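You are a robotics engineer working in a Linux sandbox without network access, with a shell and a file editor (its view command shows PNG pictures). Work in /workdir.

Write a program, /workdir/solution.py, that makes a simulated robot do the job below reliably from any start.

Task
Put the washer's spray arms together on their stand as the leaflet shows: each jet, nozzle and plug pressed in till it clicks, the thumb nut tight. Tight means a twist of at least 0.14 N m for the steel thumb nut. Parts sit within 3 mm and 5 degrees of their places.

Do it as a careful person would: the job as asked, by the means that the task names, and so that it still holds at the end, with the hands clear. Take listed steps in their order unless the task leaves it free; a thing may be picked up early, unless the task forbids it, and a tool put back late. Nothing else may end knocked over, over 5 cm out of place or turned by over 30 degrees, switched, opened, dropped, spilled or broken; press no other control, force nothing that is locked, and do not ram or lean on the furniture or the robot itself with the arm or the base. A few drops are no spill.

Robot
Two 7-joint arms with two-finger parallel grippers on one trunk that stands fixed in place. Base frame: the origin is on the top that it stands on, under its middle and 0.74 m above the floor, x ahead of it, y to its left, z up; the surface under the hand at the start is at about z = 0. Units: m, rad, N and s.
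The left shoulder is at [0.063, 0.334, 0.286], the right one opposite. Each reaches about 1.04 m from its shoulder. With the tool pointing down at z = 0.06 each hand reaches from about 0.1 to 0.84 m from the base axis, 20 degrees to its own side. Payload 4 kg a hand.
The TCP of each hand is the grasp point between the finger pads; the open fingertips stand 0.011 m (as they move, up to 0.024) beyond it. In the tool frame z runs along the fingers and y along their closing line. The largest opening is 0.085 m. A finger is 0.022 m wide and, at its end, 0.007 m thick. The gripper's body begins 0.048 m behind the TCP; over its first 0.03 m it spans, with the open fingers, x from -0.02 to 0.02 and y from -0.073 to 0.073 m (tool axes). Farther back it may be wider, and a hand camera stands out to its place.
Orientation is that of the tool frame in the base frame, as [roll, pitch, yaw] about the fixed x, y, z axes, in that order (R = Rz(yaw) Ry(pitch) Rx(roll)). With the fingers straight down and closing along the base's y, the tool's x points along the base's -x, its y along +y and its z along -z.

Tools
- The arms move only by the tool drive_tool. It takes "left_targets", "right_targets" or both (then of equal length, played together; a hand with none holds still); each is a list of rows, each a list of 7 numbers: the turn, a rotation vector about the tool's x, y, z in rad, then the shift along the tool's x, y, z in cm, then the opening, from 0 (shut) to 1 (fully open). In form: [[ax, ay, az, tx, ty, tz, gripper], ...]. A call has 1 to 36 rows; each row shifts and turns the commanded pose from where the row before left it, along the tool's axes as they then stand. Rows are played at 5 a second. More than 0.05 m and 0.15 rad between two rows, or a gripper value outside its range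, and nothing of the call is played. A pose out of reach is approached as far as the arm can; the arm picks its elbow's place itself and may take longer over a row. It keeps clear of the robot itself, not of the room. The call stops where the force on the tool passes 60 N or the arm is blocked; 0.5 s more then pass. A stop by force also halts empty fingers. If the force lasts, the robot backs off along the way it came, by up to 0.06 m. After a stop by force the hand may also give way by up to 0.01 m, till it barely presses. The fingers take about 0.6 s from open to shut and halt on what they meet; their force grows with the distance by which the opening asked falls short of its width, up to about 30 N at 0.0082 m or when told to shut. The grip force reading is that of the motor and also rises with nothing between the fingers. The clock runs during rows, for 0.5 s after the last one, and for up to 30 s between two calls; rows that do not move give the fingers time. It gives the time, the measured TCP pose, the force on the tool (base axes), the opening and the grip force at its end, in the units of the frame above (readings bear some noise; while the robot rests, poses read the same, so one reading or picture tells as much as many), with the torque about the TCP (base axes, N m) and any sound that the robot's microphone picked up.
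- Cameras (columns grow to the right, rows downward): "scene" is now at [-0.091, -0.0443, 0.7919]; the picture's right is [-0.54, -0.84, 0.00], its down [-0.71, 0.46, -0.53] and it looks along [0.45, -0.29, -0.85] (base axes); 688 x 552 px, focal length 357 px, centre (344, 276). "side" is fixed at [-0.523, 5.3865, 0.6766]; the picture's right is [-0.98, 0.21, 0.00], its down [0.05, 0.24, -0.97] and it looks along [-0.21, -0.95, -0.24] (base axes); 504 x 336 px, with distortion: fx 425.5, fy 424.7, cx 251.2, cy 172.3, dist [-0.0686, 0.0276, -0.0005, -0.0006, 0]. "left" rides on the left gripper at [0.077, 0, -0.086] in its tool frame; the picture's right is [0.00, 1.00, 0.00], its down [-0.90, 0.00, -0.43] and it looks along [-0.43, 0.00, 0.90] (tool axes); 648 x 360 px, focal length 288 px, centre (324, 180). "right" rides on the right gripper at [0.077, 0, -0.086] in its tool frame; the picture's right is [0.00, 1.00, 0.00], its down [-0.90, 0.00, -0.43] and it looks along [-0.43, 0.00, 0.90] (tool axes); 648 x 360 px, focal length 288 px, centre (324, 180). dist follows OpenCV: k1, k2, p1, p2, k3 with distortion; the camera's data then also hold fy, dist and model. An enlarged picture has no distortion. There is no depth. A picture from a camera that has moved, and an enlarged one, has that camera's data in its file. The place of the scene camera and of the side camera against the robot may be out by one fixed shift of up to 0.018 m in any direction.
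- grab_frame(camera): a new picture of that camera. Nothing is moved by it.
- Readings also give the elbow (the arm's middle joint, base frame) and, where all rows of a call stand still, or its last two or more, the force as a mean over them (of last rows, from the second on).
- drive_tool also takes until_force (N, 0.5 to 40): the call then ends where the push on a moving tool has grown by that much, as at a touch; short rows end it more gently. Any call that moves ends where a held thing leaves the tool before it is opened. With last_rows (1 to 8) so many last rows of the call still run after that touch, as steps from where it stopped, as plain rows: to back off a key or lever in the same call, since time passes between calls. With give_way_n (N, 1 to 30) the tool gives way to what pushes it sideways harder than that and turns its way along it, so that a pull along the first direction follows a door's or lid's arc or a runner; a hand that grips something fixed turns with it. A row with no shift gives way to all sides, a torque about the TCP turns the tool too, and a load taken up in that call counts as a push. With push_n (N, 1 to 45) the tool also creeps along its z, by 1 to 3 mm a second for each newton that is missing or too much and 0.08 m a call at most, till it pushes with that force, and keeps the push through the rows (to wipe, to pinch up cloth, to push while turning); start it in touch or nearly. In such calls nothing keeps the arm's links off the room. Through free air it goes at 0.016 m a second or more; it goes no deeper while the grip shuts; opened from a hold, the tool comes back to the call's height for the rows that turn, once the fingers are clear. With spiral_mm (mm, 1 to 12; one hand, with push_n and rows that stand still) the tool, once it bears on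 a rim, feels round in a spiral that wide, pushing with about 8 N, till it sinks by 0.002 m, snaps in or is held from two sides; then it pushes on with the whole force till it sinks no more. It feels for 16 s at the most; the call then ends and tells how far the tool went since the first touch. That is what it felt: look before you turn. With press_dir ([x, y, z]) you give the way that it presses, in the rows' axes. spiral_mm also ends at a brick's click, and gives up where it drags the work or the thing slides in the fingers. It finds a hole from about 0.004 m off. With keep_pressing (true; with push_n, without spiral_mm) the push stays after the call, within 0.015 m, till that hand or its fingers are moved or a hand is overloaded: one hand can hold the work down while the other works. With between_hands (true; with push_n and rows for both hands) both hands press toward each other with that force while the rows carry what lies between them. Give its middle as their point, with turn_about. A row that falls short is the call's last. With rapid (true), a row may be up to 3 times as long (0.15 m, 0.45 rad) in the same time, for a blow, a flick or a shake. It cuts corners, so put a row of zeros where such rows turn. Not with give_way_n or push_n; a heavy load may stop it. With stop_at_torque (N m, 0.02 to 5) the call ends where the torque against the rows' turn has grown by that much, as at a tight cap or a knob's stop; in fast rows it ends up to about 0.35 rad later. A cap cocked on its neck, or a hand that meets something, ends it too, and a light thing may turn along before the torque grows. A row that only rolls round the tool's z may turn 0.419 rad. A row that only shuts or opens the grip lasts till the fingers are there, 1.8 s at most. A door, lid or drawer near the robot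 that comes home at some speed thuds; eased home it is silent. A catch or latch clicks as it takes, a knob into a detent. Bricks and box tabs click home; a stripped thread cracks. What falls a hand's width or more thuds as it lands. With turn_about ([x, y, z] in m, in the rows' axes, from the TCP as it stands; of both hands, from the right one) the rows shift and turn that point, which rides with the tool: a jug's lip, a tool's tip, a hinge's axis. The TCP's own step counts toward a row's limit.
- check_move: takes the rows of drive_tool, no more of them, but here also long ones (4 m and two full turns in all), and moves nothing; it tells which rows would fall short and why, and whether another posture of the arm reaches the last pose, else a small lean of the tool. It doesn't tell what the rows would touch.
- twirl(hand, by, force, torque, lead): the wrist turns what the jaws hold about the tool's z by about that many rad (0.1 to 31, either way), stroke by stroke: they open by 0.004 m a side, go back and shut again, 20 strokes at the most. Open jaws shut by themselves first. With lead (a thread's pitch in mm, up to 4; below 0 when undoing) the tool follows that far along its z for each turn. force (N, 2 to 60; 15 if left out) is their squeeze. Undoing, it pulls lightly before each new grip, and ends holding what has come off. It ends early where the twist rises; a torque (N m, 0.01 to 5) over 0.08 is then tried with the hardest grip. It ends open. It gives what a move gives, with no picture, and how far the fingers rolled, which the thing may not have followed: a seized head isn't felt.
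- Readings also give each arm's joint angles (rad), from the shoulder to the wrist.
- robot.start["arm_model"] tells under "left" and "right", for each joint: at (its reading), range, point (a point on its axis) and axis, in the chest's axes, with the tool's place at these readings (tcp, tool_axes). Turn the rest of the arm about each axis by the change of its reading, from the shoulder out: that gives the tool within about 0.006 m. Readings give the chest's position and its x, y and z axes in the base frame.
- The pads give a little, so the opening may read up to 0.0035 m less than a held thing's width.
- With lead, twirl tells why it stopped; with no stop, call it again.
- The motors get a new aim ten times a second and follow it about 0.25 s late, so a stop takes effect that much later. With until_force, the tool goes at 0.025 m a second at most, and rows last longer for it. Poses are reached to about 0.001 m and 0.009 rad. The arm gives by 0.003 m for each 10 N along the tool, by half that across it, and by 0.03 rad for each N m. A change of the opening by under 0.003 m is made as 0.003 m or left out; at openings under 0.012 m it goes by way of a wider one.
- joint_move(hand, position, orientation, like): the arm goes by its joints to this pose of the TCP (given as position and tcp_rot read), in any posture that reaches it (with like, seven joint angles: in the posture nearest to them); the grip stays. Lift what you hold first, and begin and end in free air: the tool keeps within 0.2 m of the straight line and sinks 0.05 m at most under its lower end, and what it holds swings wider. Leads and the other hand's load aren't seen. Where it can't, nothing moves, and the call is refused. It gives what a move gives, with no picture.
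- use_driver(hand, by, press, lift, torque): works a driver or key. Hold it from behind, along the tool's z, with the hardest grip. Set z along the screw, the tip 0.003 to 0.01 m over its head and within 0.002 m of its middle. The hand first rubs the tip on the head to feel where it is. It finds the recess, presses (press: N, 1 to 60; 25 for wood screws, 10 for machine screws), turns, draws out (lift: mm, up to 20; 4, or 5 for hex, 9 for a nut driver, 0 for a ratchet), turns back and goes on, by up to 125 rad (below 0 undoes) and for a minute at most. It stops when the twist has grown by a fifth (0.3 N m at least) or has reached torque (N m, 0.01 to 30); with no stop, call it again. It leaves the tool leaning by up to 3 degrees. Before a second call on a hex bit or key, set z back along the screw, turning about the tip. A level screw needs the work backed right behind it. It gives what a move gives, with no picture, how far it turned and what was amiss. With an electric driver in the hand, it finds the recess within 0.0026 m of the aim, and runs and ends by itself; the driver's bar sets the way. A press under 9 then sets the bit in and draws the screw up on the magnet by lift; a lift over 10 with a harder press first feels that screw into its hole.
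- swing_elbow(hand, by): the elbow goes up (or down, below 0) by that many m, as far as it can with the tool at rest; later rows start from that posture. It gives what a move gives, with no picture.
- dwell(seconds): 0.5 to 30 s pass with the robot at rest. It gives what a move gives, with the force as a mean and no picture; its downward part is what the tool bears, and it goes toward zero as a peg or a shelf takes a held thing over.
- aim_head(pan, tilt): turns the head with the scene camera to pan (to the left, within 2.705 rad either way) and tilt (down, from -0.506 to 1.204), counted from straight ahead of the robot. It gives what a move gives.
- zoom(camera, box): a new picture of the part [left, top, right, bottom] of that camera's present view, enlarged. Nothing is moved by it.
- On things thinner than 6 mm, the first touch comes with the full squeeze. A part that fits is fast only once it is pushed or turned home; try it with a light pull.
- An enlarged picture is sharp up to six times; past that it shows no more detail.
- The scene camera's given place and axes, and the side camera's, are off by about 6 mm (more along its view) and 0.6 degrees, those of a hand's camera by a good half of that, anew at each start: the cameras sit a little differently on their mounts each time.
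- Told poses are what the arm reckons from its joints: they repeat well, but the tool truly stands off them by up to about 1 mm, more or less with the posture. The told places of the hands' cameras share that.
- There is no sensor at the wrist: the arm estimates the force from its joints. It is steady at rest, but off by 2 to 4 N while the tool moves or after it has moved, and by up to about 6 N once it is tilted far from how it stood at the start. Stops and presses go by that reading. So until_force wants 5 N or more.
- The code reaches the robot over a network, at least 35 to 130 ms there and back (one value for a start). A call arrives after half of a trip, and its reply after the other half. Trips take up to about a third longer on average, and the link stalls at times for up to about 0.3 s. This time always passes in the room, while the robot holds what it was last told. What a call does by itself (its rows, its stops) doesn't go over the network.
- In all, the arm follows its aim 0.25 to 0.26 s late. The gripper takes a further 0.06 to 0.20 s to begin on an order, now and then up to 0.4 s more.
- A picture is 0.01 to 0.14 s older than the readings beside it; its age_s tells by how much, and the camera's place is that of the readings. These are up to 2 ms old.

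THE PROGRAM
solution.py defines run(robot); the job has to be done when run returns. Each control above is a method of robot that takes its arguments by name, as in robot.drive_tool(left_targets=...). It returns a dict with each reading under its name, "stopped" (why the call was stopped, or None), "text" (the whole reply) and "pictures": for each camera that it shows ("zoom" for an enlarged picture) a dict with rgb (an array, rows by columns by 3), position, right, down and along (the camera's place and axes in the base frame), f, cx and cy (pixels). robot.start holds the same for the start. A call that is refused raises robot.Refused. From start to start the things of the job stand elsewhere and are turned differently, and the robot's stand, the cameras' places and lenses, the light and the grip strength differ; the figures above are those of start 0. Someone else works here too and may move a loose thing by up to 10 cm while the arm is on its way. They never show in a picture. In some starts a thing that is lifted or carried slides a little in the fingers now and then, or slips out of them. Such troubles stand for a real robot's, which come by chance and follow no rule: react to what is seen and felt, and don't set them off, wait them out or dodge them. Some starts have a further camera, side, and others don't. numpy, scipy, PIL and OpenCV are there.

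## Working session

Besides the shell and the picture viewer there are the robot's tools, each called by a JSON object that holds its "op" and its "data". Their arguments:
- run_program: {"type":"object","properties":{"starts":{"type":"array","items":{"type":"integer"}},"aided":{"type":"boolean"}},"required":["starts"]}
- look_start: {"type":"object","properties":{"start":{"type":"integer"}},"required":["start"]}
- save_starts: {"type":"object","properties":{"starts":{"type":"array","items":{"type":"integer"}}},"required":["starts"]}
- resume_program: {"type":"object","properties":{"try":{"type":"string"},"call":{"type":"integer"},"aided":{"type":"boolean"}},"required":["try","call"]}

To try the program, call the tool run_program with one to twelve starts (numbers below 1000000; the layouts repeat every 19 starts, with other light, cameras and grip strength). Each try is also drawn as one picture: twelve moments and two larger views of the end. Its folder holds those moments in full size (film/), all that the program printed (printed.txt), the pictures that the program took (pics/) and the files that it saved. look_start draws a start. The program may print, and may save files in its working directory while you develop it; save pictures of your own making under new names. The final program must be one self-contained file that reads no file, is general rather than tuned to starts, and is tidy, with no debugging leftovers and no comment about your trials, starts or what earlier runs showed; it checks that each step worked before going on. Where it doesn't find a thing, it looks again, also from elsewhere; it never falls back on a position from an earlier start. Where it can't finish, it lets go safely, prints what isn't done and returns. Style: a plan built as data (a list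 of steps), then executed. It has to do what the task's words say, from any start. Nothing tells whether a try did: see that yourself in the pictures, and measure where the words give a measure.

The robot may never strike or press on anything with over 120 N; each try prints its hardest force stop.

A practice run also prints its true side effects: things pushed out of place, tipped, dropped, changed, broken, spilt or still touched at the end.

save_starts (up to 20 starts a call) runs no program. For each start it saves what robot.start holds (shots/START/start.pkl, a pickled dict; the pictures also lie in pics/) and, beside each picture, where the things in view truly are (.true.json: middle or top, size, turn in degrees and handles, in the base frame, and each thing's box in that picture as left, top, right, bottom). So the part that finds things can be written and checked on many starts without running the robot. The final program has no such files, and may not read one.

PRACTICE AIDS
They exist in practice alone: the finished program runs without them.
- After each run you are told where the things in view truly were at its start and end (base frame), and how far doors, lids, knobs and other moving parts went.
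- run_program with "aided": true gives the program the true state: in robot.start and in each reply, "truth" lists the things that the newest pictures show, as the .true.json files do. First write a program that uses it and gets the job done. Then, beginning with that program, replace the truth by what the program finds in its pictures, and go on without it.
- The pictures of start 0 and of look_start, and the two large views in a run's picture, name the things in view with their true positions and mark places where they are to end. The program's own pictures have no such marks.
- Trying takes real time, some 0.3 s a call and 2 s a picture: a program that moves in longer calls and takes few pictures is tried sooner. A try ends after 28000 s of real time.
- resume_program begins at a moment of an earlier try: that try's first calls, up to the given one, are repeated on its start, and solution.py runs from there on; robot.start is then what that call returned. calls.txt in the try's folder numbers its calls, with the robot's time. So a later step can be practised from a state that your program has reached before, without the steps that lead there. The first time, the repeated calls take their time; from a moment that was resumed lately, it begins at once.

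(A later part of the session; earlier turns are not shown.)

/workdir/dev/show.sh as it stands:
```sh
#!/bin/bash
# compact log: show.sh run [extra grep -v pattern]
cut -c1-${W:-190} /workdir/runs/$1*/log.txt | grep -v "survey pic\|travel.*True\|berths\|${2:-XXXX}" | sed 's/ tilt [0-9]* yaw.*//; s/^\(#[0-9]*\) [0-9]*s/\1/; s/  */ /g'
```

{"op": "run_program", "data": {"starts": [1,2,3,4,5,6]}}

```text
start 1: the program ran to its end; ended at 2036 s after 1163 calls; force stops 0; side effects: none; picture: runs/038_start1/film.png
truly, at the start (base frame, m): bearing ring middle [0.514, 0.225, 0.005], turned 58.0 degrees; wide wash arm middle [0.293, 0.109, 0.012], turned -3.0 degrees; spacer sleeve middle [0.539, -0.237, 0.011], turned 83.0 degrees; narrow rinse arm middle [0.462, -0.437, 0.008], turned 42.0 degrees; steel thumb nut middle [0.516, -0.295, 0.008], turned -108.0 degrees; red rinse nozzle middle [0.583, -0.608, 0.007], turned -20.0 degrees; blue wash jet middle [0.434, 0.002, 0.008], turned 77.0 degrees; blue wash jet middle [0.437, -0.166, 0.014], turned -134.0 degrees; blue wash jet middle [0.082, 0.065, 0.009], turned -110.0 degrees; blue wash jet middle [0.187, 0.262, 0.009], turned -7.0 degrees; orange wash jet middle [0.035, 0.138, 0.009], turned 47.0 degrees; orange wash jet middle [0.525, -0.046, 0.009], turned 154.0 degrees; black end plug middle [0.332, -0.135, 0.015], turned 13.0 degrees; black end plug middle [0.445, 0.043, 0.009], turned 153.0 degrees; leaflet middle [0.687, -0.182, 0.133], turned -90.0 degrees; nozzle board middle [0.289, -0.505, 0.007], turned -90.0 degrees
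truly, at the end (base frame, m): bearing ring middle [0.374, -0.151, 0.029], turned 59.0 degrees; wide wash arm middle [0.374, -0.149, 0.046], turned 90.0 degrees; spacer sleeve middle [0.374, -0.15, 0.069], turned 68.0 degrees; narrow rinse arm middle [0.373, -0.15, 0.088], turned 90.0 degrees; brass bush middle [0.374, -0.15, 0.1], turned -175.0 degrees; steel thumb nut middle [0.374, -0.15, 0.112], turned -152.0 degrees; red rinse nozzle middle [0.267, -0.149, 0.099], turned 33.0 degrees; red rinse nozzle middle [0.431, -0.15, 0.099], turned 136.0 degrees; red rinse nozzle middle [0.479, -0.15, 0.1], turned 124.0 degrees; blue wash jet middle [0.374, -0.204, 0.055], turned -82.0 degrees; blue wash jet middle [0.373, -0.095, 0.055], turned 104.0 degrees; blue wash jet middle [0.375, -0.239, 0.055], turned -131.0 degrees; orange wash jet middle [0.375, -0.271, 0.055], turned 41.0 degrees; orange wash jet middle [0.373, -0.027, 0.055], turned -13.0 degrees; black end plug middle [0.375, -0.303, 0.054], turned 45.0 degrees; black end plug middle [0.373, 0.005, 0.054], turned -147.0 degrees
#53 counts [1, 1, 1, 1, 1, 1, 2, 2, 4, 4] 2
#383 fit the blue jet: the blue jet does not go in
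#1118 fit the thumb nut: the right arm was stopped: stopped (right hand): the held thing left the tool; the commanded pose is now the measured one
#1119 the thumb nut has slipped from the fingers
#1161 The spray arms are put together.

start 2: the program ran to its end; ended at 1900 s after 1117 calls; force stops 0; side effects: none; picture: runs/038_start2/film.png
truly, at the start (base frame, m): bearing ring middle [0.506, -0.012, 0.005], turned 155.0 degrees; wide wash arm middle [0.393, 0.13, 0.012], turned -1.0 degrees; spacer sleeve middle [0.163, -0.274, 0.011], turned 7.0 degrees; narrow rinse arm middle [0.42, -0.366, 0.008], turned -91.0 degrees; brass bush middle [0.393, -0.509, 0.004], turned -68.0 degrees; steel thumb nut middle [0.466, -0.431, 0.008], turned 85.0 degrees; red rinse nozzle middle [0.301, -0.322, 0.007], turned -54.0 degrees; red rinse nozzle middle [0.265, -0.387, 0.007], turned 178.0 degrees; red rinse nozzle middle [0.527, -0.459, 0.007], turned -21.0 degrees; red rinse nozzle middle [0.136, -0.217, 0.007], turned 174.0 degrees; blue wash jet middle [0.145, 0.043, 0.009], turned 172.0 degrees; blue wash jet middle [0.211, -0.034, 0.009], turned -143.0 degrees; blue wash jet middle [0.324, 0.356, 0.009], turned 90.0 degrees; blue wash jet middle [0.359, -0.068, 0.015], turned -147.0 degrees; orange wash jet middle [0.188, 0.167, 0.009], turned -143.0 degrees; orange wash jet middle [0.439, 0.024, 0.009], turned 11.0 degrees
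truly, at the end (base frame, m): bearing ring middle [0.374, -0.15, 0.029], turned 155.0 degrees; wide wash arm middle [0.374, -0.15, 0.046], turned -90.0 degrees; spacer sleeve middle [0.374, -0.15, 0.069], turned 7.0 degrees; narrow rinse arm middle [0.374, -0.15, 0.088], turned -90.0 degrees; brass bush middle [0.374, -0.15, 0.1], turned -52.0 degrees; steel thumb nut middle [0.374, -0.15, 0.112], turned 86.0 degrees; red rinse nozzle middle [0.48, -0.151, 0.099], turned -175.0 degrees; red rinse nozzle middle [0.268, -0.149, 0.099], turned 79.0 degrees; red rinse nozzle middle [0.316, -0.149, 0.099], turned -12.0 degrees; red rinse nozzle middle [0.432, -0.15, 0.099], turned -178.0 degrees; blue wash jet middle [0.374, -0.205, 0.055], turned -76.0 degrees; blue wash jet middle [0.374, -0.06, 0.055], turned -81.0 degrees; blue wash jet middle [0.374, -0.24, 0.055], turned 75.0 degrees; blue wash jet middle [0.374, -0.095, 0.055], turned -79.0 degrees; orange wash jet middle [0.374, -0.028, 0.056], turned -168.0 degrees; orange wash jet middle [0.374, -0.272, 0.054], turned -16.0 degrees
#28 counts [1, 1, 1, 1, 1, 1, 2, 2, 4, 4] 2
#50 keep the blue jet within reach: the left arm was stopped: stopped (left hand): the held thing left the tool; the commanded pose is now the measured one
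#51 the blue jet has slipped from the fingers
#440 fit the orange jet: the right arm was stopped: stopped (right hand): the held thing left the tool; the commanded pose is now the measured one
#441 the orange jet has slipped from the fingers
#728 fit the red nozzle: the red nozzle does not go in
#910 fit the red nozzle: the red nozzle has keeled over
#929 fit the red nozzle: the right arm was stopped: stopped in row 2 (right hand): the held thing left the tool; the commanded pose is now the measured one
#930 the red nozzle has slipped from the fingers
#1116 The spray arms are put together.

start 3: the program ran to its end; ended at 3001 s after 936 calls; force stops 0; side effects: none; picture: runs/038_start3/film.png
truly, at the start (base frame, m): bearing ring middle [0.37, -0.055, 0.005], turned -73.0 degrees; wide wash arm middle [0.361, 0.01, 0.012], turned -1.0 degrees; spacer sleeve middle [0.286, -0.719, 0.011], turned 59.0 degrees; narrow rinse arm middle [0.204, -0.457, 0.008], turned 84.0 degrees; brass bush middle [0.421, -0.487, 0.004], turned -92.0 degrees; steel thumb nut middle [0.437, -0.732, 0.008], turned 26.0 degrees; red rinse nozzle middle [0.374, -0.512, 0.007], turned 90.0 degrees; red rinse nozzle middle [0.514, -0.517, 0.007], turned 0.0 degrees; red rinse nozzle middle [0.525, -0.629, 0.007], turned -129.0 degrees; red rinse nozzle middle [0.377, -0.607, 0.007], turned 8.0 degrees; blue wash jet middle [0.461, -0.099, 0.013], turned 91.0 degrees; blue wash jet middle [0.482, 0.121, 0.009], turned 108.0 degrees; blue wash jet middle [0.11, 0.167, 0.009], turned 44.0 degrees; blue wash jet middle [0.27, -0.184, 0.015], turned 90.0 degrees; orange wash jet middle [0.214, -0.195, 0.009], turned -112.0 degrees; orange wash jet middle [0.103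, -0.18, 0.009], turned 154.0 degrees
truly, at the end (base frame, m): 
#25 counts [1, 1, 1, 1, 1, 1, 2, 2, 4, 4] 2
#284 fit the blue jet: there is no way to take the blue jet
#343 fit the blue jet: there is no way to take the blue jet
#403 fit the blue jet: there is no way to take the blue jet
#464 fit the blue jet: there is no way to take the blue jet
#524 fit the blue jet: there is no way to take the blue jet
#585 fit the blue jet: there is no way to take the blue jet
#640 fit the blue jet: there is no way to take the blue jet
#700 fit the blue jet: there is no way to take the blue jet
#760 fit the blue jet: there is no way to take the blue jet
#820 fit the blue jet: there is no way to take the blue jet
#880 fit the blue jet: there is no way to take the blue jet
#934 fit the blue jet: there is no way to take the blue jet
#936 Not done: fit the blue jet; fit the blue jet; fit the orange jet; fit the orange jet; fit the black end plug; fit the black end plug; fit the spacer sleeve; fit the rinse arm; fit the red nozzle; fit the red nozzle; fit the red nozzle; fit the red nozzle; fit the brass bush; fit the thumb nut

start 4: the program ran to its end; ended at 861 s after 260 calls; force stops 0; side effects: none; picture: runs/038_start4/film.png
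truly, at the start (base frame, m): bearing ring middle [0.566, 0.299, 0.005], turned -34.0 degrees; wide wash arm middle [0.17, 0.15, 0.012], turned 173.0 degrees; spacer sleeve middle [0.323, -0.238, 0.011], turned -90.0 degrees; narrow rinse arm middle [0.286, -0.294, 0.008], turned -94.0 degrees; brass bush middle [0.409, -0.36, 0.004], turned 130.0 degrees; steel thumb nut middle [0.292, -0.441, 0.008], turned -17.0 degrees; red rinse nozzle middle [0.109, -0.216, 0.007], turned 45.0 degrees; red rinse nozzle middle [0.241, -0.229, 0.007], turned -128.0 degrees; blue wash jet middle [0.138, -0.019, 0.009], turned -3.0 degrees; blue wash jet middle [0.225, -0.062, 0.015], turned 2.0 degrees; blue wash jet middle [0.424, 0.246, 0.009], turned -11.0 degrees; blue wash jet middle [0.124, 0.221, 0.009], turned -39.0 degrees; orange wash jet middle [0.318, -0.02, 0.015], turned -21.0 degrees; orange wash jet middle [0.355, 0.331, 0.009], turned 11.0 degrees; black end plug middle [0.229, 0.435, 0.009], turned -33.0 degrees; black end plug middle [0.356, 0.409, 0.009], turned -57.0 degrees
truly, at the end (base frame, m): bearing ring middle [0.646, 0.276, 0.005], turned -36.0 degrees; wide wash arm middle [0.17, 0.15, 0.012], turned 173.0 degrees; spacer sleeve middle [0.323, -0.238, 0.011], turned -90.0 degrees; narrow rinse arm middle [0.286, -0.294, 0.008], turned -94.0 degrees; brass bush middle [0.409, -0.36, 0.004], turned 130.0 degrees; steel thumb nut middle [0.292, -0.441, 0.008], turned -17.0 degrees; red rinse nozzle middle [0.11, -0.412, 0.007], turned -104.0 degrees; red rinse nozzle middle [0.109, -0.216, 0.007], turned 45.0 degrees; red rinse nozzle middle [0.241, -0.229, 0.007], turned -128.0 degrees; red rinse nozzle middle [0.198, -0.486, 0.007], turned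 -18.0 degrees; blue wash jet middle [0.138, -0.019, 0.009], turned -3.0 degrees; blue wash jet middle [0.321, -0.363, 0.009], turned 180.0 degrees; blue wash jet middle [0.424, 0.246, 0.009], turned -11.0 degrees; blue wash jet middle [0.124, 0.221, 0.009], turned -39.0 degrees; orange wash jet middle [0.411, 0.151, 0.008], turned -89.0 degrees; orange wash jet middle [0.355, 0.331, 0.009], turned 11.0 degrees
#27 counts [1, 1, 1, 1, 1, 1, 2, 2, 4, 4] 2
#74 fit the bearing ring: there is no way to take the bearing ring
#260 fit the bearing ring: there is no way to take the bearing ring
#260 fit the bearing ring: there is no way to take the bearing ring
#260 fit the bearing ring: there is no way to take the bearing ring
#260 fit the bearing ring: there is no way to take the bearing ring
#260 fit the bearing ring: there is no way to take the bearing ring
#260 fit the bearing ring: there is no way to take the bearing ring
#260 fit the bearing ring: there is no way to take the bearing ring
#260 fit the bearing ring: there is no way to take the bearing ring
#260 fit the bearing ring: there is no way to take the bearing ring
#260 fit the bearing ring: there is no way to take the bearing ring
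#260 fit the bearing ring: there is no way to take the bearing ring
#260 Not done: fit the bearing ring; fit the wash arm; fit the blue jet; fit the blue jet; fit the blue jet; fit the blue jet; fit the orange jet; fit the orange jet; fit the black end plug; fit the black end plug; fit the spacer sleeve; fit the rinse arm; fit the red nozzle; fit the red nozzle; fit the red nozzle; fit the red nozzle; fit the brass bush; fit the thumb nut

start 5: the program ran to its end; ended at 2295 s after 1199 calls; force stops 0; side effects: none; picture: runs/038_start5/film.png
truly, at the start (base frame, m): bearing ring middle [0.177, 0.149, 0.005], turned -132.0 degrees; wide wash arm middle [0.392, 0.104, 0.012], turned -2.0 degrees; spacer sleeve middle [0.388, -0.657, 0.011], turned -137.0 degrees; narrow rinse arm middle [0.432, -0.307, 0.008], turned -79.0 degrees; brass bush middle [0.503, -0.529, 0.004], turned -82.0 degrees; steel thumb nut middle [0.133, -0.138, 0.008], turned -38.0 degrees; red rinse nozzle middle [0.475, -0.44, 0.007], turned -85.0 degrees; red rinse nozzle middle [0.22, -0.204, 0.007], turned -136.0 degrees; red rinse nozzle middle [0.234, -0.303, 0.007], turned -169.0 degrees; blue wash jet middle [0.16, -0.05, 0.009], turned 16.0 degrees; blue wash jet middle [0.495, 0.052, 0.009], turned 98.0 degrees; blue wash jet middle [0.095, 0.125, 0.009], turned 39.0 degrees; blue wash jet middle [0.554, 0.254, 0.009], turned -18.0 degrees; orange wash jet middle [0.383, 0.317, 0.009], turned 167.0 degrees; orange wash jet middle [0.21, -0.014, 0.009], turned -66.0 degrees; black end plug middle [0.407, -0.11, 0.015], turned 0.0 degrees
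truly, at the end (base frame, m): wide wash arm middle [0.374, -0.149, 0.046], turned -90.0 degrees; spacer sleeve middle [0.374, -0.15, 0.069], turned -106.0 degrees; narrow rinse arm middle [0.374, -0.15, 0.088], turned -90.0 degrees; brass bush middle [0.503, -0.529, 0.004], turned -82.0 degrees; steel thumb nut middle [0.133, -0.138, 0.008], turned -38.0 degrees; red rinse nozzle middle [0.043, -0.426, 0.007], turned -157.0 degrees; red rinse nozzle middle [0.432, -0.151, 0.099], turned -91.0 degrees; red rinse nozzle middle [0.316, -0.15, 0.099], turned 27.0 degrees; red rinse nozzle middle [0.48, -0.151, 0.099], turned 167.0 degrees; blue wash jet middle [0.374, -0.059, 0.055], turned 28.0 degrees; blue wash jet middle [0.374, -0.094, 0.055], turned 90.0 degrees; blue wash jet middle [0.374, -0.239, 0.055], turned 103.0 degrees; blue wash jet middle [0.374, -0.204, 0.055], turned -51.0 degrees; orange wash jet middle [0.374, -0.027, 0.055], turned -134.0 degrees; orange wash jet middle [0.374, -0.271, 0.055], turned -32.0 degrees; black end plug middle [0.374, -0.303, 0.054], turned -104.0 degrees
#28 counts [1, 1, 1, 1, 1, 1, 2, 2, 4, 4] 2
#188 fit the blue jet: the blue jet could not be lined up
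#673 fit the rinse arm: the rinse arm could not be lined up
#695 fit the rinse arm: the rinse arm could not be lined up
#714 fit the rinse arm: the right arm was stopped: stopped (right hand): the held thing left the tool; the commanded pose is now the measured one
#715 the rinse arm has slipped from the fingers
#727 fit the rinse arm: the rinse arm could not be lined up
#845 fit the red nozzle: the red nozzle could not be lined up
#953 fit the red nozzle: the red nozzle does not go in
#1196 fit the red nozzle: there is no way to take the red nozzle
#1196 fit the red nozzle: there is no way to take the red nozzle
#1196 fit the red nozzle: there is no way to take the red nozzle
#1196 fit the red nozzle: there is no way to take the red nozzle
#1196 fit the red nozzle: there is no way to take the red nozzle
#1196 fit the red nozzle: there is no way to take the red nozzle
#1196 fit the red nozzle: there is no way to take the red nozzle
#1196 fit the red nozzle: there is no way to take the red nozzle
#1196 fit the red nozzle: there is no way to take the red nozzle
#1196 fit the red nozzle: there is no way to take the red nozzle
#1196 fit the red nozzle: there is no way to take the red nozzle
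#1196 fit the red nozzle: there is no way to take the red nozzle
#1198 Not done: fit the red nozzle; fit the brass bush; fit the thumb nut

start 6: the program ran to its end; ended at 1938 s after 1203 calls; force stops 0; side effects: none; picture: runs/038_start6/film.png
truly, at the start (base frame, m): bearing ring middle [0.524, -0.351, 0.005], turned -170.0 degrees; wide wash arm middle [0.384, -0.2, 0.012], turned 0.0 degrees; spacer sleeve middle [0.28, -0.63, 0.011], turned -14.0 degrees; narrow rinse arm middle [0.094, -0.512, 0.008], turned 145.0 degrees; brass bush middle [0.38, -0.891, 0.004], turned 20.0 degrees; steel thumb nut middle [0.503, -0.543, 0.008], turned 21.0 degrees; red rinse nozzle middle [0.344, -0.408, 0.013], turned 12.0 degrees; red rinse nozzle middle [0.341, -0.632, 0.007], turned 89.0 degrees; red rinse nozzle middle [0.424, -0.551, 0.013], turned 67.0 degrees; red rinse nozzle middle [0.435, -0.625, 0.007], turned -21.0 degrees; blue wash jet middle [0.181, -0.179, 0.009], turned -156.0 degrees; blue wash jet middle [0.419, -0.416, 0.015], turned 90.0 degrees; blue wash jet middle [0.33, 0.023, 0.009], turned -152.0 degrees; blue wash jet middle [0.579, -0.015, 0.009], turned 25.0 degrees; orange wash jet middle [0.427, -0.279, 0.009], turned 36.0 degrees; orange wash jet middle [0.628, -0.093, 0.009], turned -51.0 degrees
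truly, at the end (base frame, m): bearing ring middle [0.374, -0.45, 0.029], turned -172.0 degrees; wide wash arm middle [0.374, -0.449, 0.046], turned -90.0 degrees; spacer sleeve middle [0.375, -0.45, 0.069], turned -14.0 degrees; narrow rinse arm middle [0.374, -0.45, 0.088], turned -90.0 degrees; brass bush middle [0.375, -0.45, 0.1], turned 18.0 degrees; steel thumb nut middle [0.382, -0.45, 0.118], turned 28.0 degrees; red rinse nozzle middle [0.48, -0.451, 0.099], turned 139.0 degrees; red rinse nozzle middle [0.316, -0.45, 0.1], turned 25.0 degrees; red rinse nozzle middle [0.432, -0.451, 0.099], turned 56.0 degrees; red rinse nozzle middle [0.268, -0.45, 0.099], turned 35.0 degrees; blue wash jet middle [0.375, -0.359, 0.055], turned 59.0 degrees; blue wash jet middle [0.374, -0.539, 0.056], turned 13.0 degrees; blue wash jet middle [0.374, -0.504, 0.055], turned -134.0 degrees; blue wash jet middle [0.374, -0.394, 0.055], turned 58.0 degrees; orange wash jet middle [0.374, -0.571, 0.055], turned -14.0 degrees; orange wash jet middle [0.375, -0.327, 0.055], turned 44.0 degrees
#29 counts [1, 1, 1, 1, 1, 1, 2, 2, 4, 4] 2
#180 fit the blue jet: the blue jet does not show in its place
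#383 fit the orange jet: the right arm was stopped: stopped (right hand): the held thing left the tool; the commanded pose is now the measured one
#384 the orange jet has slipped from the fingers
#763 fit the red nozzle: the right arm was stopped: stopped (right hand): the held thing left the tool; the commanded pose is now the measured one
#764 the red nozzle has slipped from the fingers
#1010 fit the thumb nut: the thumb nut does not show in its place
#1013 fit the thumb nut: the thumb nut does not show in its place
#1022 fit the thumb nut: the thumb nut does not show in its place
#1199 fit the thumb nut: no thumb nut is to be seen
#1199 fit the thumb nut: no thumb nut is to be seen
#1199 fit the thumb nut: no thumb nut is to be seen
#1199 fit the thumb nut: no thumb nut is to be seen
#1199 fit the thumb nut: no thumb nut is to be seen
#1199 fit the thumb nut: no thumb nut is to be seen
#1199 fit the thumb nut: no thumb nut is to be seen
#1199 fit the thumb nut: no thumb nut is to be seen
#1199 fit the thumb nut: no thumb nut is to be seen
#1201 Not done: fit the thumb nut
```

```bash
cd /workdir && ls runs | tail -8 && for s in 1 2 3 4 5 6; do tail -1 runs/038_start$s/log.txt; done; W=200 dev/show.sh 038_start3 "seat pic\|hold pic\|feel short\|laid down" | awk -F'[# ]' '$2>200 && $2<345'
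```

```text
037_start5
037_start6
038_start1
038_start2
038_start3
038_start4
038_start5
038_start6
#1161 2036s END real 2167 cpu 385
#1116 1900s END real 2166 cpu 349
#936 3001s END real 3775 cpu 1558
#260 860s END real 1237 cpu 554
#1198 2295s END real 2807 cpu 834
#1201 1938s END real 2125 cpu 421
#209 bear right 1.1:0 2.3:0 2.7:0 3.1:0 4.1:2 4.6:2 6.0:5 6.5:9 7.2:11 7.7:14
#210 stuck True
#210 lowered height 3.8
#216 seated pic 39 sup 0.85 seen 0.88 size -0.4 height 3.6 tilt 1.9 
#225 >> drive_tool {} ['heard: snap']
#225 bear right 1.0:0 2.0:0 2.8:0 2.9:2 2.9:6 3.0:10 3.4:13 6.5:8(-1.7,0.3)
#225 felt 0.1
#226 STEP fit the blue jet (0, 90, 52) real 480 cpu 108
#248 swept blue jet [0. 0. 0.] [436.4 -98.8 26.1] yaw 90 lean 0
#248 search blue jet 2 [ 0.5 -0.1 0. ]
#260 swept blue jet [0. 0. 0.] [ 497.8 -121.7 27.4] yaw 90 lean -9
#260 search blue jet 2 [ 0.5 -0.1 0. ]
#277 swept blue jet [0. 0. 0.] [478.7 -75. 27.4] yaw 30 lean -9
#277 search blue jet 2 [ 0.5 -0.1 0. ]
#284 !! fit the blue jet: there is no way to take the blue jet
#294 swept blue jet [0. 0. 0.] [529.4 -69.8 27.4] yaw 90 lean -9
#294 search blue jet 2 [ 0.5 -0. 0. ]
#306 swept blue jet [0. 0. 0.] [530.1 -34.3 27.4] yaw 90 lean -9
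#306 search blue jet 2 [ 0.5 -0. 0. ]
#323 swept blue jet [0. 0. 0.] [530.2 1. 27.4] yaw 90 lean -9
#323 search blue jet 2 [0.5 0. 0. ]
#340 swept blue jet [0. 0. 0.] [530.3 37. 27.4] yaw 90 lean -9
#340 search blue jet 2 [0.5 0.1 0. ]
#343 !! fit the blue jet: there is no way to take the blue jet
```

```bash
cd /workdir && cat src/72_planner.py src/62_grasps.py
```

```text
# ---------------------------------------------------------------- choosing arms, grasps and poses

HOVER_GAP = 0.008

ROUNDABOUT = 20.0  # the cost of a berth from which a part has to be moved once more

# The tool goes straight from `hover` to `pose` with the fingers at `opening`; from the hover its camera sees `watch`.
# It then takes the thing by a grasp, or else sweeps it along a way.
Move = namedtuple("Move", "cost arm pose hover opening watch thing grasp way", defaults=((), None, None, None))


def seat_hover(seat):
    """How high over its seat a part is held to be lined up."""
    return seat.kind.stem + HOVER_GAP if seat.kind.form == "peg" else SPINDLE_TOP + 0.02 - seat.pose.p[2]


def held_by(move):
    """The thing that a move takes, in the tool's frame; a sleeve's upper end is the one toward the hand."""
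    kind, pose = move.thing.kind, move.pose.inverse() * move.grasp.lie
    is_upside_down = kind is SLEEVE and pose.R[2, 2] > 0
    return Thing(kind, pose * Pose((0.0, 0.0, kind.height), about_y(math.pi)) if is_upside_down else pose)


class Planner:
    """Ranks the moves that are possible on the bench as it is known now, with the other arm at home."""

    def __init__(self, bench, arms, shunned, extra=()):
        self.bench, self.shunned, self.extra = bench, shunned, list(extra)
        self.arms, self.feet = [arm for arm in arms if arm.is_calibrated], [arm.foot for arm in arms]
        self.obstacles = {arm: arm.obstacles(extra, arm.other.home) for arm in arms}
        self.seat_costs = {}

    def journey(self, arm, pose):
        distance, angle = arm.pose.apart(pose)
        return 0.6 * min(distance, 0.3) + 0.25 * min(angle, 0.6) + 0.05 * angle + 0.4 * (not arm.other.is_parked)

    def strain(self, move):
        """What a move costs by its nearness to things and to the joints' ends; None if it cannot be made."""
        arm, (for_hand, for_links) = move.arm, self.obstacles[move.arm]
        ease = arm.ease(move.pose, for_links)
        if ease < 0.06 or hand_gap(move.pose, move.opening, for_hand) < 0.0003:
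            return None
        ease, gap = min(ease, arm.ease(move.hover, for_links)), 0.005
        if ease < 0.06 or len(move.watch) and for_hand.hide(move.hover.out(arm.mount.p), move.watch).any():
            return None
        lifted = move.pose.shifted(0.005 * unit(move.hover.p - move.pose.p))
        for pose in [lifted] + straight(lifted, move.hover, 0.012):
            gap = min(gap, hand_gap(pose, move.opening, for_hand))
            if gap < 0.0003:
                return None
        failures = sum(one.arm is arm and one.pose.is_near(move.pose, 0.02, 0.1) for one in self.shunned)
        return 3 * max(0.0, 0.4 - ease) + 200 * (0.005 - gap) + 1.5 * failures if failures < 3 else None

    def ranked(self, moves, strain=None):
        """The possible ones of the moves, the cheapest first; each is examined only when it may be next."""
        waiting = []
        for number, move in enumerate(sorted(moves, key=lambda move: move.cost)):
            while waiting and waiting[0][0] <= move.cost:
                yield heapq.heappop(waiting)[-1]
            extra = (strain or self.strain)(move)
            if extra is not None:
                heapq.heappush(waiting, (move.cost + extra, number, move._replace(cost=move.cost + extra)))
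        yield from (entry[-1] for entry in sorted(waiting))

    def best(self, moves, strain=None):
        return next(self.ranked(moves, strain), None)

    # fitting

    def seatings(self, arm, held, width, seat, from_here=True):
        """Moves that bring a held part to its seat."""
        kind, tool = seat.kind, held.pose.inverse()
        if held.axis[2] > (-0.98 if kind is NUT else -0.5):
            return
        turns = (0.0, math.pi) if kind.form == "bar" else YAWS - yaw_and_lean(tool)[0] - seat.pose.yaw
        watch = seat.pose.out([0.004 * heading(a) + 0.0015 * UP for a in YAWS[::6]]) if kind.form == "peg" else ()
        for angle in turns:
            goal = seat.pose * flat_pose(0, 0, angle)
            pose, short = placing(held, width, goal.raised(0.25 * kind.stem), seat.pose.p[2])
            if short < (0.75 * kind.stem - 0.003 if kind.form == "peg" else 0.004):
                hover = (goal * tool).raised(seat_hover(seat))
                yield Move(self.journey(arm, hover) if from_here else 0.0, arm, pose, hover, width + 0.007, watch)

    def seat_cost(self, move, seat):
        """What it costs to fit a part that was taken by this move; None if that cannot be done."""
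        key = move.arm, move.grasp.style
        if key not in self.seat_costs:
            best = self.best(self.seatings(move.arm, held_by(move), move.grasp.width, seat, from_here=False))
            self.seat_costs[key] = best and best.cost
        return self.seat_costs[key]

    def presses(self, peg):
        """Moves that set the shut fingers on the head of a peg that stands in its hole."""
        top = peg.pose.out((0.0, 0.0, peg.kind.height))
        for arm, yaw, lean in itertools.product(self.arms, YAWS, (0.0, 0.35, -0.35, 0.7, -0.7)):
            axes = tool_axes(yaw, lean)
            tip = (-np.sign(lean) * (PAD_HALF_WIDTH - 0.001), 0.0, fingertip(0.0))
            pose = Pose(top + 0.002 * UP - axes @ tip, axes)
            hover = pose.raised(0.024)
            yield Move(self.journey(arm, hover) + 1.5 * abs(lean), arm, pose, hover, 0.0, [top + 0.002 * UP])

    def turnings(self, seat):
        """Moves that set the open fingers round the nut."""
        width = 2 * seat.kind.radius
        for arm, yaw in itertools.product(self.arms, YAWS):
            pose = Pose(seat.pose.p, tool_axes(yaw)).raised(0.004 + fingertip(width))
            yield Move(self.journey(arm, pose), arm, pose, pose.raised(0.036), width + 0.014)

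    def viewings(self, seat):
        """Moves from which a camera shows a seat on the spindle."""
        for arm, yaw, lean in itertools.product(self.arms, YAWS, (-0.2, -0.4)):
            pose = Pose(seat.pose.p, tool_axes(yaw, lean)).at_height(SPINDLE_TOP + 0.04)
            watch = [seat.middle + (seat.kind.radius + 0.003) * heading(yaw)]
            yield Move(self.journey(arm, pose), arm, pose, pose, arm.opening, watch)

    # taking and laying down

    def picks(self, thing, to_fit, from_here=True, source=grasps):
        """Moves that take a thing: any, or those after which it can be fitted."""
        watch = [(*thing.middle[:2], thing.points[:, 2].max() + 0.001)]
        rise = 0.09 if thing.kind.form == "bar" else 0.035
        level = self.bench.level_under(thing)
        for grasp in source(thing, level if thing.foot < level + 0.004 else thing.foot):
            if grasp.style is None and to_fit:
                continue
            hovers = [(0.0, grasp.pose.raised(rise))]
            if grasp.pose.R[2, 2] > -0.95:
                hovers.append((0.3, grasp.pose.shifted(-(rise + 0.01) * grasp.pose.R[:, 2])))
            for arm, (slanted, hover), (narrow, gap) in itertools.product(self.arms, hovers, ((0.0, 0.012), (0.3, 0.007))):
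                cost = grasp.cost + slanted + narrow + (self.journey(arm, hover) if from_here else 0.0)
                yield Move(cost, arm, grasp.pose, hover, grasp.width + gap, watch, thing, grasp)

    def direct_pick(self, things, seat, from_here=True):
        """The best move that takes one of the things in such a way that it can be fitted at once."""
        def strain(move):
            costs = [self.seat_cost(move, seat)]
            costs += [self.strain(move)] if costs[0] is not None else []
            return None if None in costs else sum(costs)

        return self.best([move for thing in things for move in self.picks(thing, True, from_here)], strain)

    def berths(self, seat, origin):
        """Free places on the table, each with the cost of going by it, where a part lies well to be fitted."""
        bench, kind, goal = self.bench, seat.kind, seat.pose.p
        solids = Solids(bench.solids() + self.extra + self.feet)
        spots = bench.stand.out(Chart(WORK_AREA[0] + 0.1, WORK_AREA[1] - 0.1, 0.04).points(0.0).reshape(-1, 3))
        spots = spots[solids.distances(spots).min(0) > 0.045]
        detours = np.linalg.norm(spots - origin, axis=1) + 1.3 * np.linalg.norm(spots - goal, axis=1)
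        found = []
        for index in np.argsort(detours):
            for angle in YAWS[::2] if kind.form != "washer" else (0.0,):
                lying = resting(kind, spots[index], heading(angle), 0.0)
                thing = Thing(kind, lying if kind.form == "peg" else flat_pose(*spots[index, :2], angle))
                if solids.clearance(thing.points) > 0.025 and bench.holds(thing.points, 0.05).all():
                    pick = self.direct_pick([thing], seat, from_here=False)
                    found.append(((pick.cost if pick else ROUNDABOUT) + 2 * detours[index], thing))
            if sum(cost < ROUNDABOUT for cost, _ in found) > (25 if kind.form == "washer" else 90):
                break
        return found

    def shut_in(self, kind):
        """The loose parts of a kind that lie too close to the extra solids to be taken with ease."""
        near = [thing for thing in self.bench.of_kind(kind) if Solids(self.extra).clearance(thing.points, 0, 0.1) < 0.1]
        picks = [self.best(self.picks(thing, False, from_here=False)) for thing in near]
        return [thing for thing, pick in zip(near, picks) if pick is None or pick.cost > 0.8]

    def layings(self, arm, held, width, berths, start, drop=0.012):
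        """Moves that lay a held part down at one of the berths, letting go no more than `drop` over it."""
        for cost, berth in berths:
            if held.kind.form == "washer":
                goals = [berth.pose * flat_pose(0, 0, angle) for angle in YAWS[::3]]
            else:
                goals = [rolled(held, berth.pose) if berth.is_lying else berth.pose]
            for goal in goals:
                pose, short = placing(held, width, goal.raised(0.0003), 0.0)
                if short < drop:
                    yield Move(cost + 0.15 * start.apart(pose)[1] + 600 * short, arm, pose, pose.raised(0.03),
                               width + 0.01, (), Thing(held.kind, goal))

    def shifting_pick(self, things, berths, source=grasps):
        """The best move that takes one of the things in such a way that it can be laid down at a berth."""
        picks = [move for thing in things for move in self.picks(thing, False, source=source)]
        first, second = itertools.tee(itertools.islice(self.ranked(picks), 40))
        for moves, usable in ((first, [berth for berth in berths if berth[0] < ROUNDABOUT]), (second, berths)):
            for move in moves:
                if self.best(self.layings(move.arm, held_by(move), move.grasp.width, usable, move.pose, 0.003)):
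                    return move
        return None

    def free_ways(self, thing):
        """The ways along which a thing, which this planner does not know of, may be pushed to where it can be taken."""
        solids, body = Solids(self.bench.solids() + self.extra), thing.points[thing.points[:, 2] > thing.foot + 0.003]
        for angle in YAWS[::2]:
            for length in np.arange(0.01, 0.11, 0.01):
                after = Thing(thing.kind, thing.pose.shifted(length * heading(angle)))
                if solids.clearance(body + length * heading(angle)) < 0:
                    break
                if length > 0.025 and solids.clearance(after.points + 0.01 * UP) > 0.008:
                    if self.best(itertools.islice(self.picks(after, False, from_here=False), 200)):
                        yield (length + 0.01) * heading(angle)
                        break

    def sweeps(self, thing, ways):
        """Moves that set the shut fingers behind a thing, to push it along one of the ways."""
        level, top, fingers = self.bench.level_under(thing), thing.points[:, 2].max(), hand_balls(0)[0][0]
        middle = (thing.points.min(0) + thing.points.max(0)) / 2
        for way, turned, lean, aside in itertools.product(ways, (0.0, math.pi / 2, -math.pi / 2),
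                                                          (0.0, 0.15, -0.15, 0.4, -0.4, 0.8, 1.1), (0.0, 0.007, -0.007)):
            angle = math.atan2(way[1], way[0])
            pose = pinch(middle + aside * heading(angle + math.pi / 2), level + 0.002, angle + turned, lean, 0.0)
            tips = pose.out(fingers)
            front = (tips[tips[:, 2] < top + 0.002] @ unit(way)).max()
            pose = pose.shifted(((thing.points @ unit(way)).min() - front - 0.004) * unit(way))
            for arm, hover in itertools.product(self.arms, (pose.raised(0.035), pose.shifted(-0.045 * pose.R[:, 2]))):
                cost = 20 * np.linalg.norm(way) + abs(lean) + 50 * abs(aside) + self.journey(arm, hover)
                yield Move(cost, arm, pose, hover, 0.0, [(*middle[:2], top + 0.001)], thing, way=way)

    def freeing_sweep(self, thing):
        """The best move that pushes a thing which no grasp reaches to where one does."""
        with self.bench.without(thing):
            others = Planner(self.bench, self.arms, self.shunned, self.extra)
            ways = list(others.free_ways(thing))

        def strain(move):
            end, (for_hand, for_links) = move.pose.shifted(move.way), others.obstacles[move.arm]
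            is_free = all(hand_gap(pose, 0.0, for_hand) > 0.0005 for pose in straight(move.pose, end, 0.008))
            return self.strain(move) if is_free and move.arm.ease(end, for_links) > 0.06 else None

        return self.best(self.sweeps(thing, ways), strain)

    def way_out(self, things, berths):
        """The best move that gets one of the things out of a tight spot: a pick, or else a sweep."""
        small = [thing for thing in things if thing.kind.form != "bar"]
        return (self.shifting_pick(things, berths) or self.shifting_pick(small, berths, tight_grasps)
                or next(filter(None, map(self.freeing_sweep, small)), None))
# ---------------------------------------------------------------- ways of holding a part

YAWS = np.arange(24) * math.pi / 12
FINGER_GAP = 0.0012
LEANS = (0.0, 0.3, -0.3, 0.55, -0.55, -0.68, 0.8, 1.0)
FINE_LEANS = np.linspace(-0.45, 0.45, 13)

# `lie` is the part's pose once the fingers have closed and drawn it straight. A grasp's style is the same for all
# that hold a part alike; it is None if the part cannot be fitted that way.
Grasp = namedtuple("Grasp", "cost pose width lie style", defaults=(None,))


def pinch(point, floor, yaw, lean, width, by_front=False):
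    """The tool's pose with the pads' lowest corner at the height `floor`, and their middle (or their front edge)
    level with a point."""
    height, slope = point[2] - floor, max(math.tan(abs(lean)), 1e-6)
    back, front = -height * slope, min(height / slope, 2 * PAD_HALF_WIDTH / math.cos(lean) - height * slope)
    side, axes = math.copysign(1, lean), tool_axes(yaw, lean)
    corner = point - height * UP - side * (front if by_front else (back + front) / 2) * heading(yaw)
    return Pose(corner - axes @ (-side * PAD_HALF_WIDTH, 0.0, fingertip(width)), axes)


def bar_grasps(thing, level):
    kind, width = thing.kind, 2 * thing.kind.radius
    for yaw, offset, lean in itertools.product((thing.pose.yaw, thing.pose.yaw + math.pi),
                                               (0.0, 0.01, -0.01, 0.02, -0.02, 0.03, -0.03, 0.05, -0.05, 0.08, -0.08),
                                               (0.0, 0.2, -0.2, 0.4, -0.4, 0.6)):
        if abs(offset) < 0.04 or kind is RINSE_ARM:
            point = (*thing.pose.p[:2], level + 0.65 * kind.height) + offset * heading(yaw)
            cost = (45 if kind is WASH_ARM else 20) * abs(offset) + 1.2 * abs(lean)
            yield Grasp(cost, pinch(point, level + 0.002, yaw, lean, width), width, thing.pose, (offset, lean))


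def upright_grasps(thing, level, leans):
    kind, width = thing.kind, 2 * thing.kind.radius
    floor = level + max(0.0015, kind.height - 0.012)
    point = np.array([*thing.middle[:2], (floor + 2 * (level + kind.height)) / 3])
    for yaw, lean in itertools.product(YAWS, leans):
        can_fit = kind.form == "washer" and (kind is not NUT or lean == 0)
        yield Grasp(abs(lean), pinch(point, floor, yaw, lean, width), width, thing.pose, (lean,) if can_fit else None)


def lying_grasps(thing, level, leans):
    """Grasps across the barrel, also a little askew, from end to end, and those that leave a stem standing out."""
    kind, width, floor = thing.kind, 2 * thing.kind.radius, level + FINGER_GAP
    stemward = math.atan2(-thing.axis[1], -thing.axis[0])

    def on_axis(z):
        return np.array([*thing.pose.out((0.0, 0.0, z))[:2], level + kind.radius])

    centre = Pose(on_axis(kind.barrel / 2))
    for side, skew, lean in itertools.product((0.0, math.pi), (0.0, 0.2, -0.2, 0.38, -0.38), leans):
        lie = centre * flat_pose(0, 0, skew) * centre.inverse() * thing.pose
        yield Grasp(0.8 * abs(lean) + 3 * abs(skew), pinch(centre.p, floor, stemward + side + skew, lean, width), width, lie)
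    if abs(thing.axis[2]) > 0.2:
        return
    length = kind.height + kind.stem
    for side, lean in itertools.product((math.pi / 2, -math.pi / 2), leans):
        pose = pinch(on_axis(kind.height - length / 2), floor, stemward + side, lean, length)
        yield Grasp(0.7 + 0.8 * abs(lean), pose, length, thing.pose)
    for cost, lean in ((0.0, 0.9), (0.25, 1.02), (0.5, 0.78)) if kind.form == "peg" else ():
        overhang = (2 * PAD_HALF_WIDTH * math.sin(lean) + FINGER_GAP - kind.radius) / math.tan(lean)
        front = on_axis(float(np.clip(overhang + 0.0065 - kind.stem, 0.0042, 0.0056)))
        yield Grasp(cost, pinch(front, floor, stemward, lean, width, by_front=True), width, thing.pose, (lean,))


def grasps(thing, level):
    if thing.kind.form == "bar":
        return bar_grasps(thing, level)
    if thing.is_lying:
        return lying_grasps(thing, level, LEANS)
    return upright_grasps(thing, level, (0.0, 0.25, -0.25, 0.5, -0.5, 0.65, -0.68, 0.8, 1.0))


def tight_grasps(thing, level):
    """Grasps for a small thing in a tight spot: in finer steps, and also with the edge of the pads."""
    for grasp in (lying_grasps if thing.is_lying else upright_grasps)(thing, level, FINE_LEANS):
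        yaw, lean = yaw_and_lean(grasp.pose)
        for shift in (0.0, 0.004, -0.004, 0.0075, -0.0075) if abs(lean) < 0.35 else (0.0,):
            yield Grasp(grasp.cost + 100 * abs(shift), grasp.pose.shifted(shift * heading(yaw)), grasp.width, grasp.lie)


def finger_foot(pose, width):
    """The height of the pads' lowest corner."""
    return min(pose.out((x, y, fingertip(width)))[2] for x in (-PAD_HALF_WIDTH, PAD_HALF_WIDTH)
               for y in (-width / 2, width / 2))


def placing(held, width, goal, level):
    """The tool's pose that brings a held part to a goal, or as close over it as keeps the fingers above a level;
    and by how much that falls short."""
    pose = goal * held.pose.inverse()
    short = max(0.0, level + 0.0009 - finger_foot(pose, width))
    return pose.raised(short), short


def rolled(held, pose):
    """A lying part's pose, rolled about its axis so that the fingers that hold it point down as far as they can."""
    fingers, down = held.pose.R[2], -pose.R[2]
    return pose * flat_pose(0, 0, math.atan2(down[1], down[0]) - math.atan2(fingers[1], fingers[0]))
```

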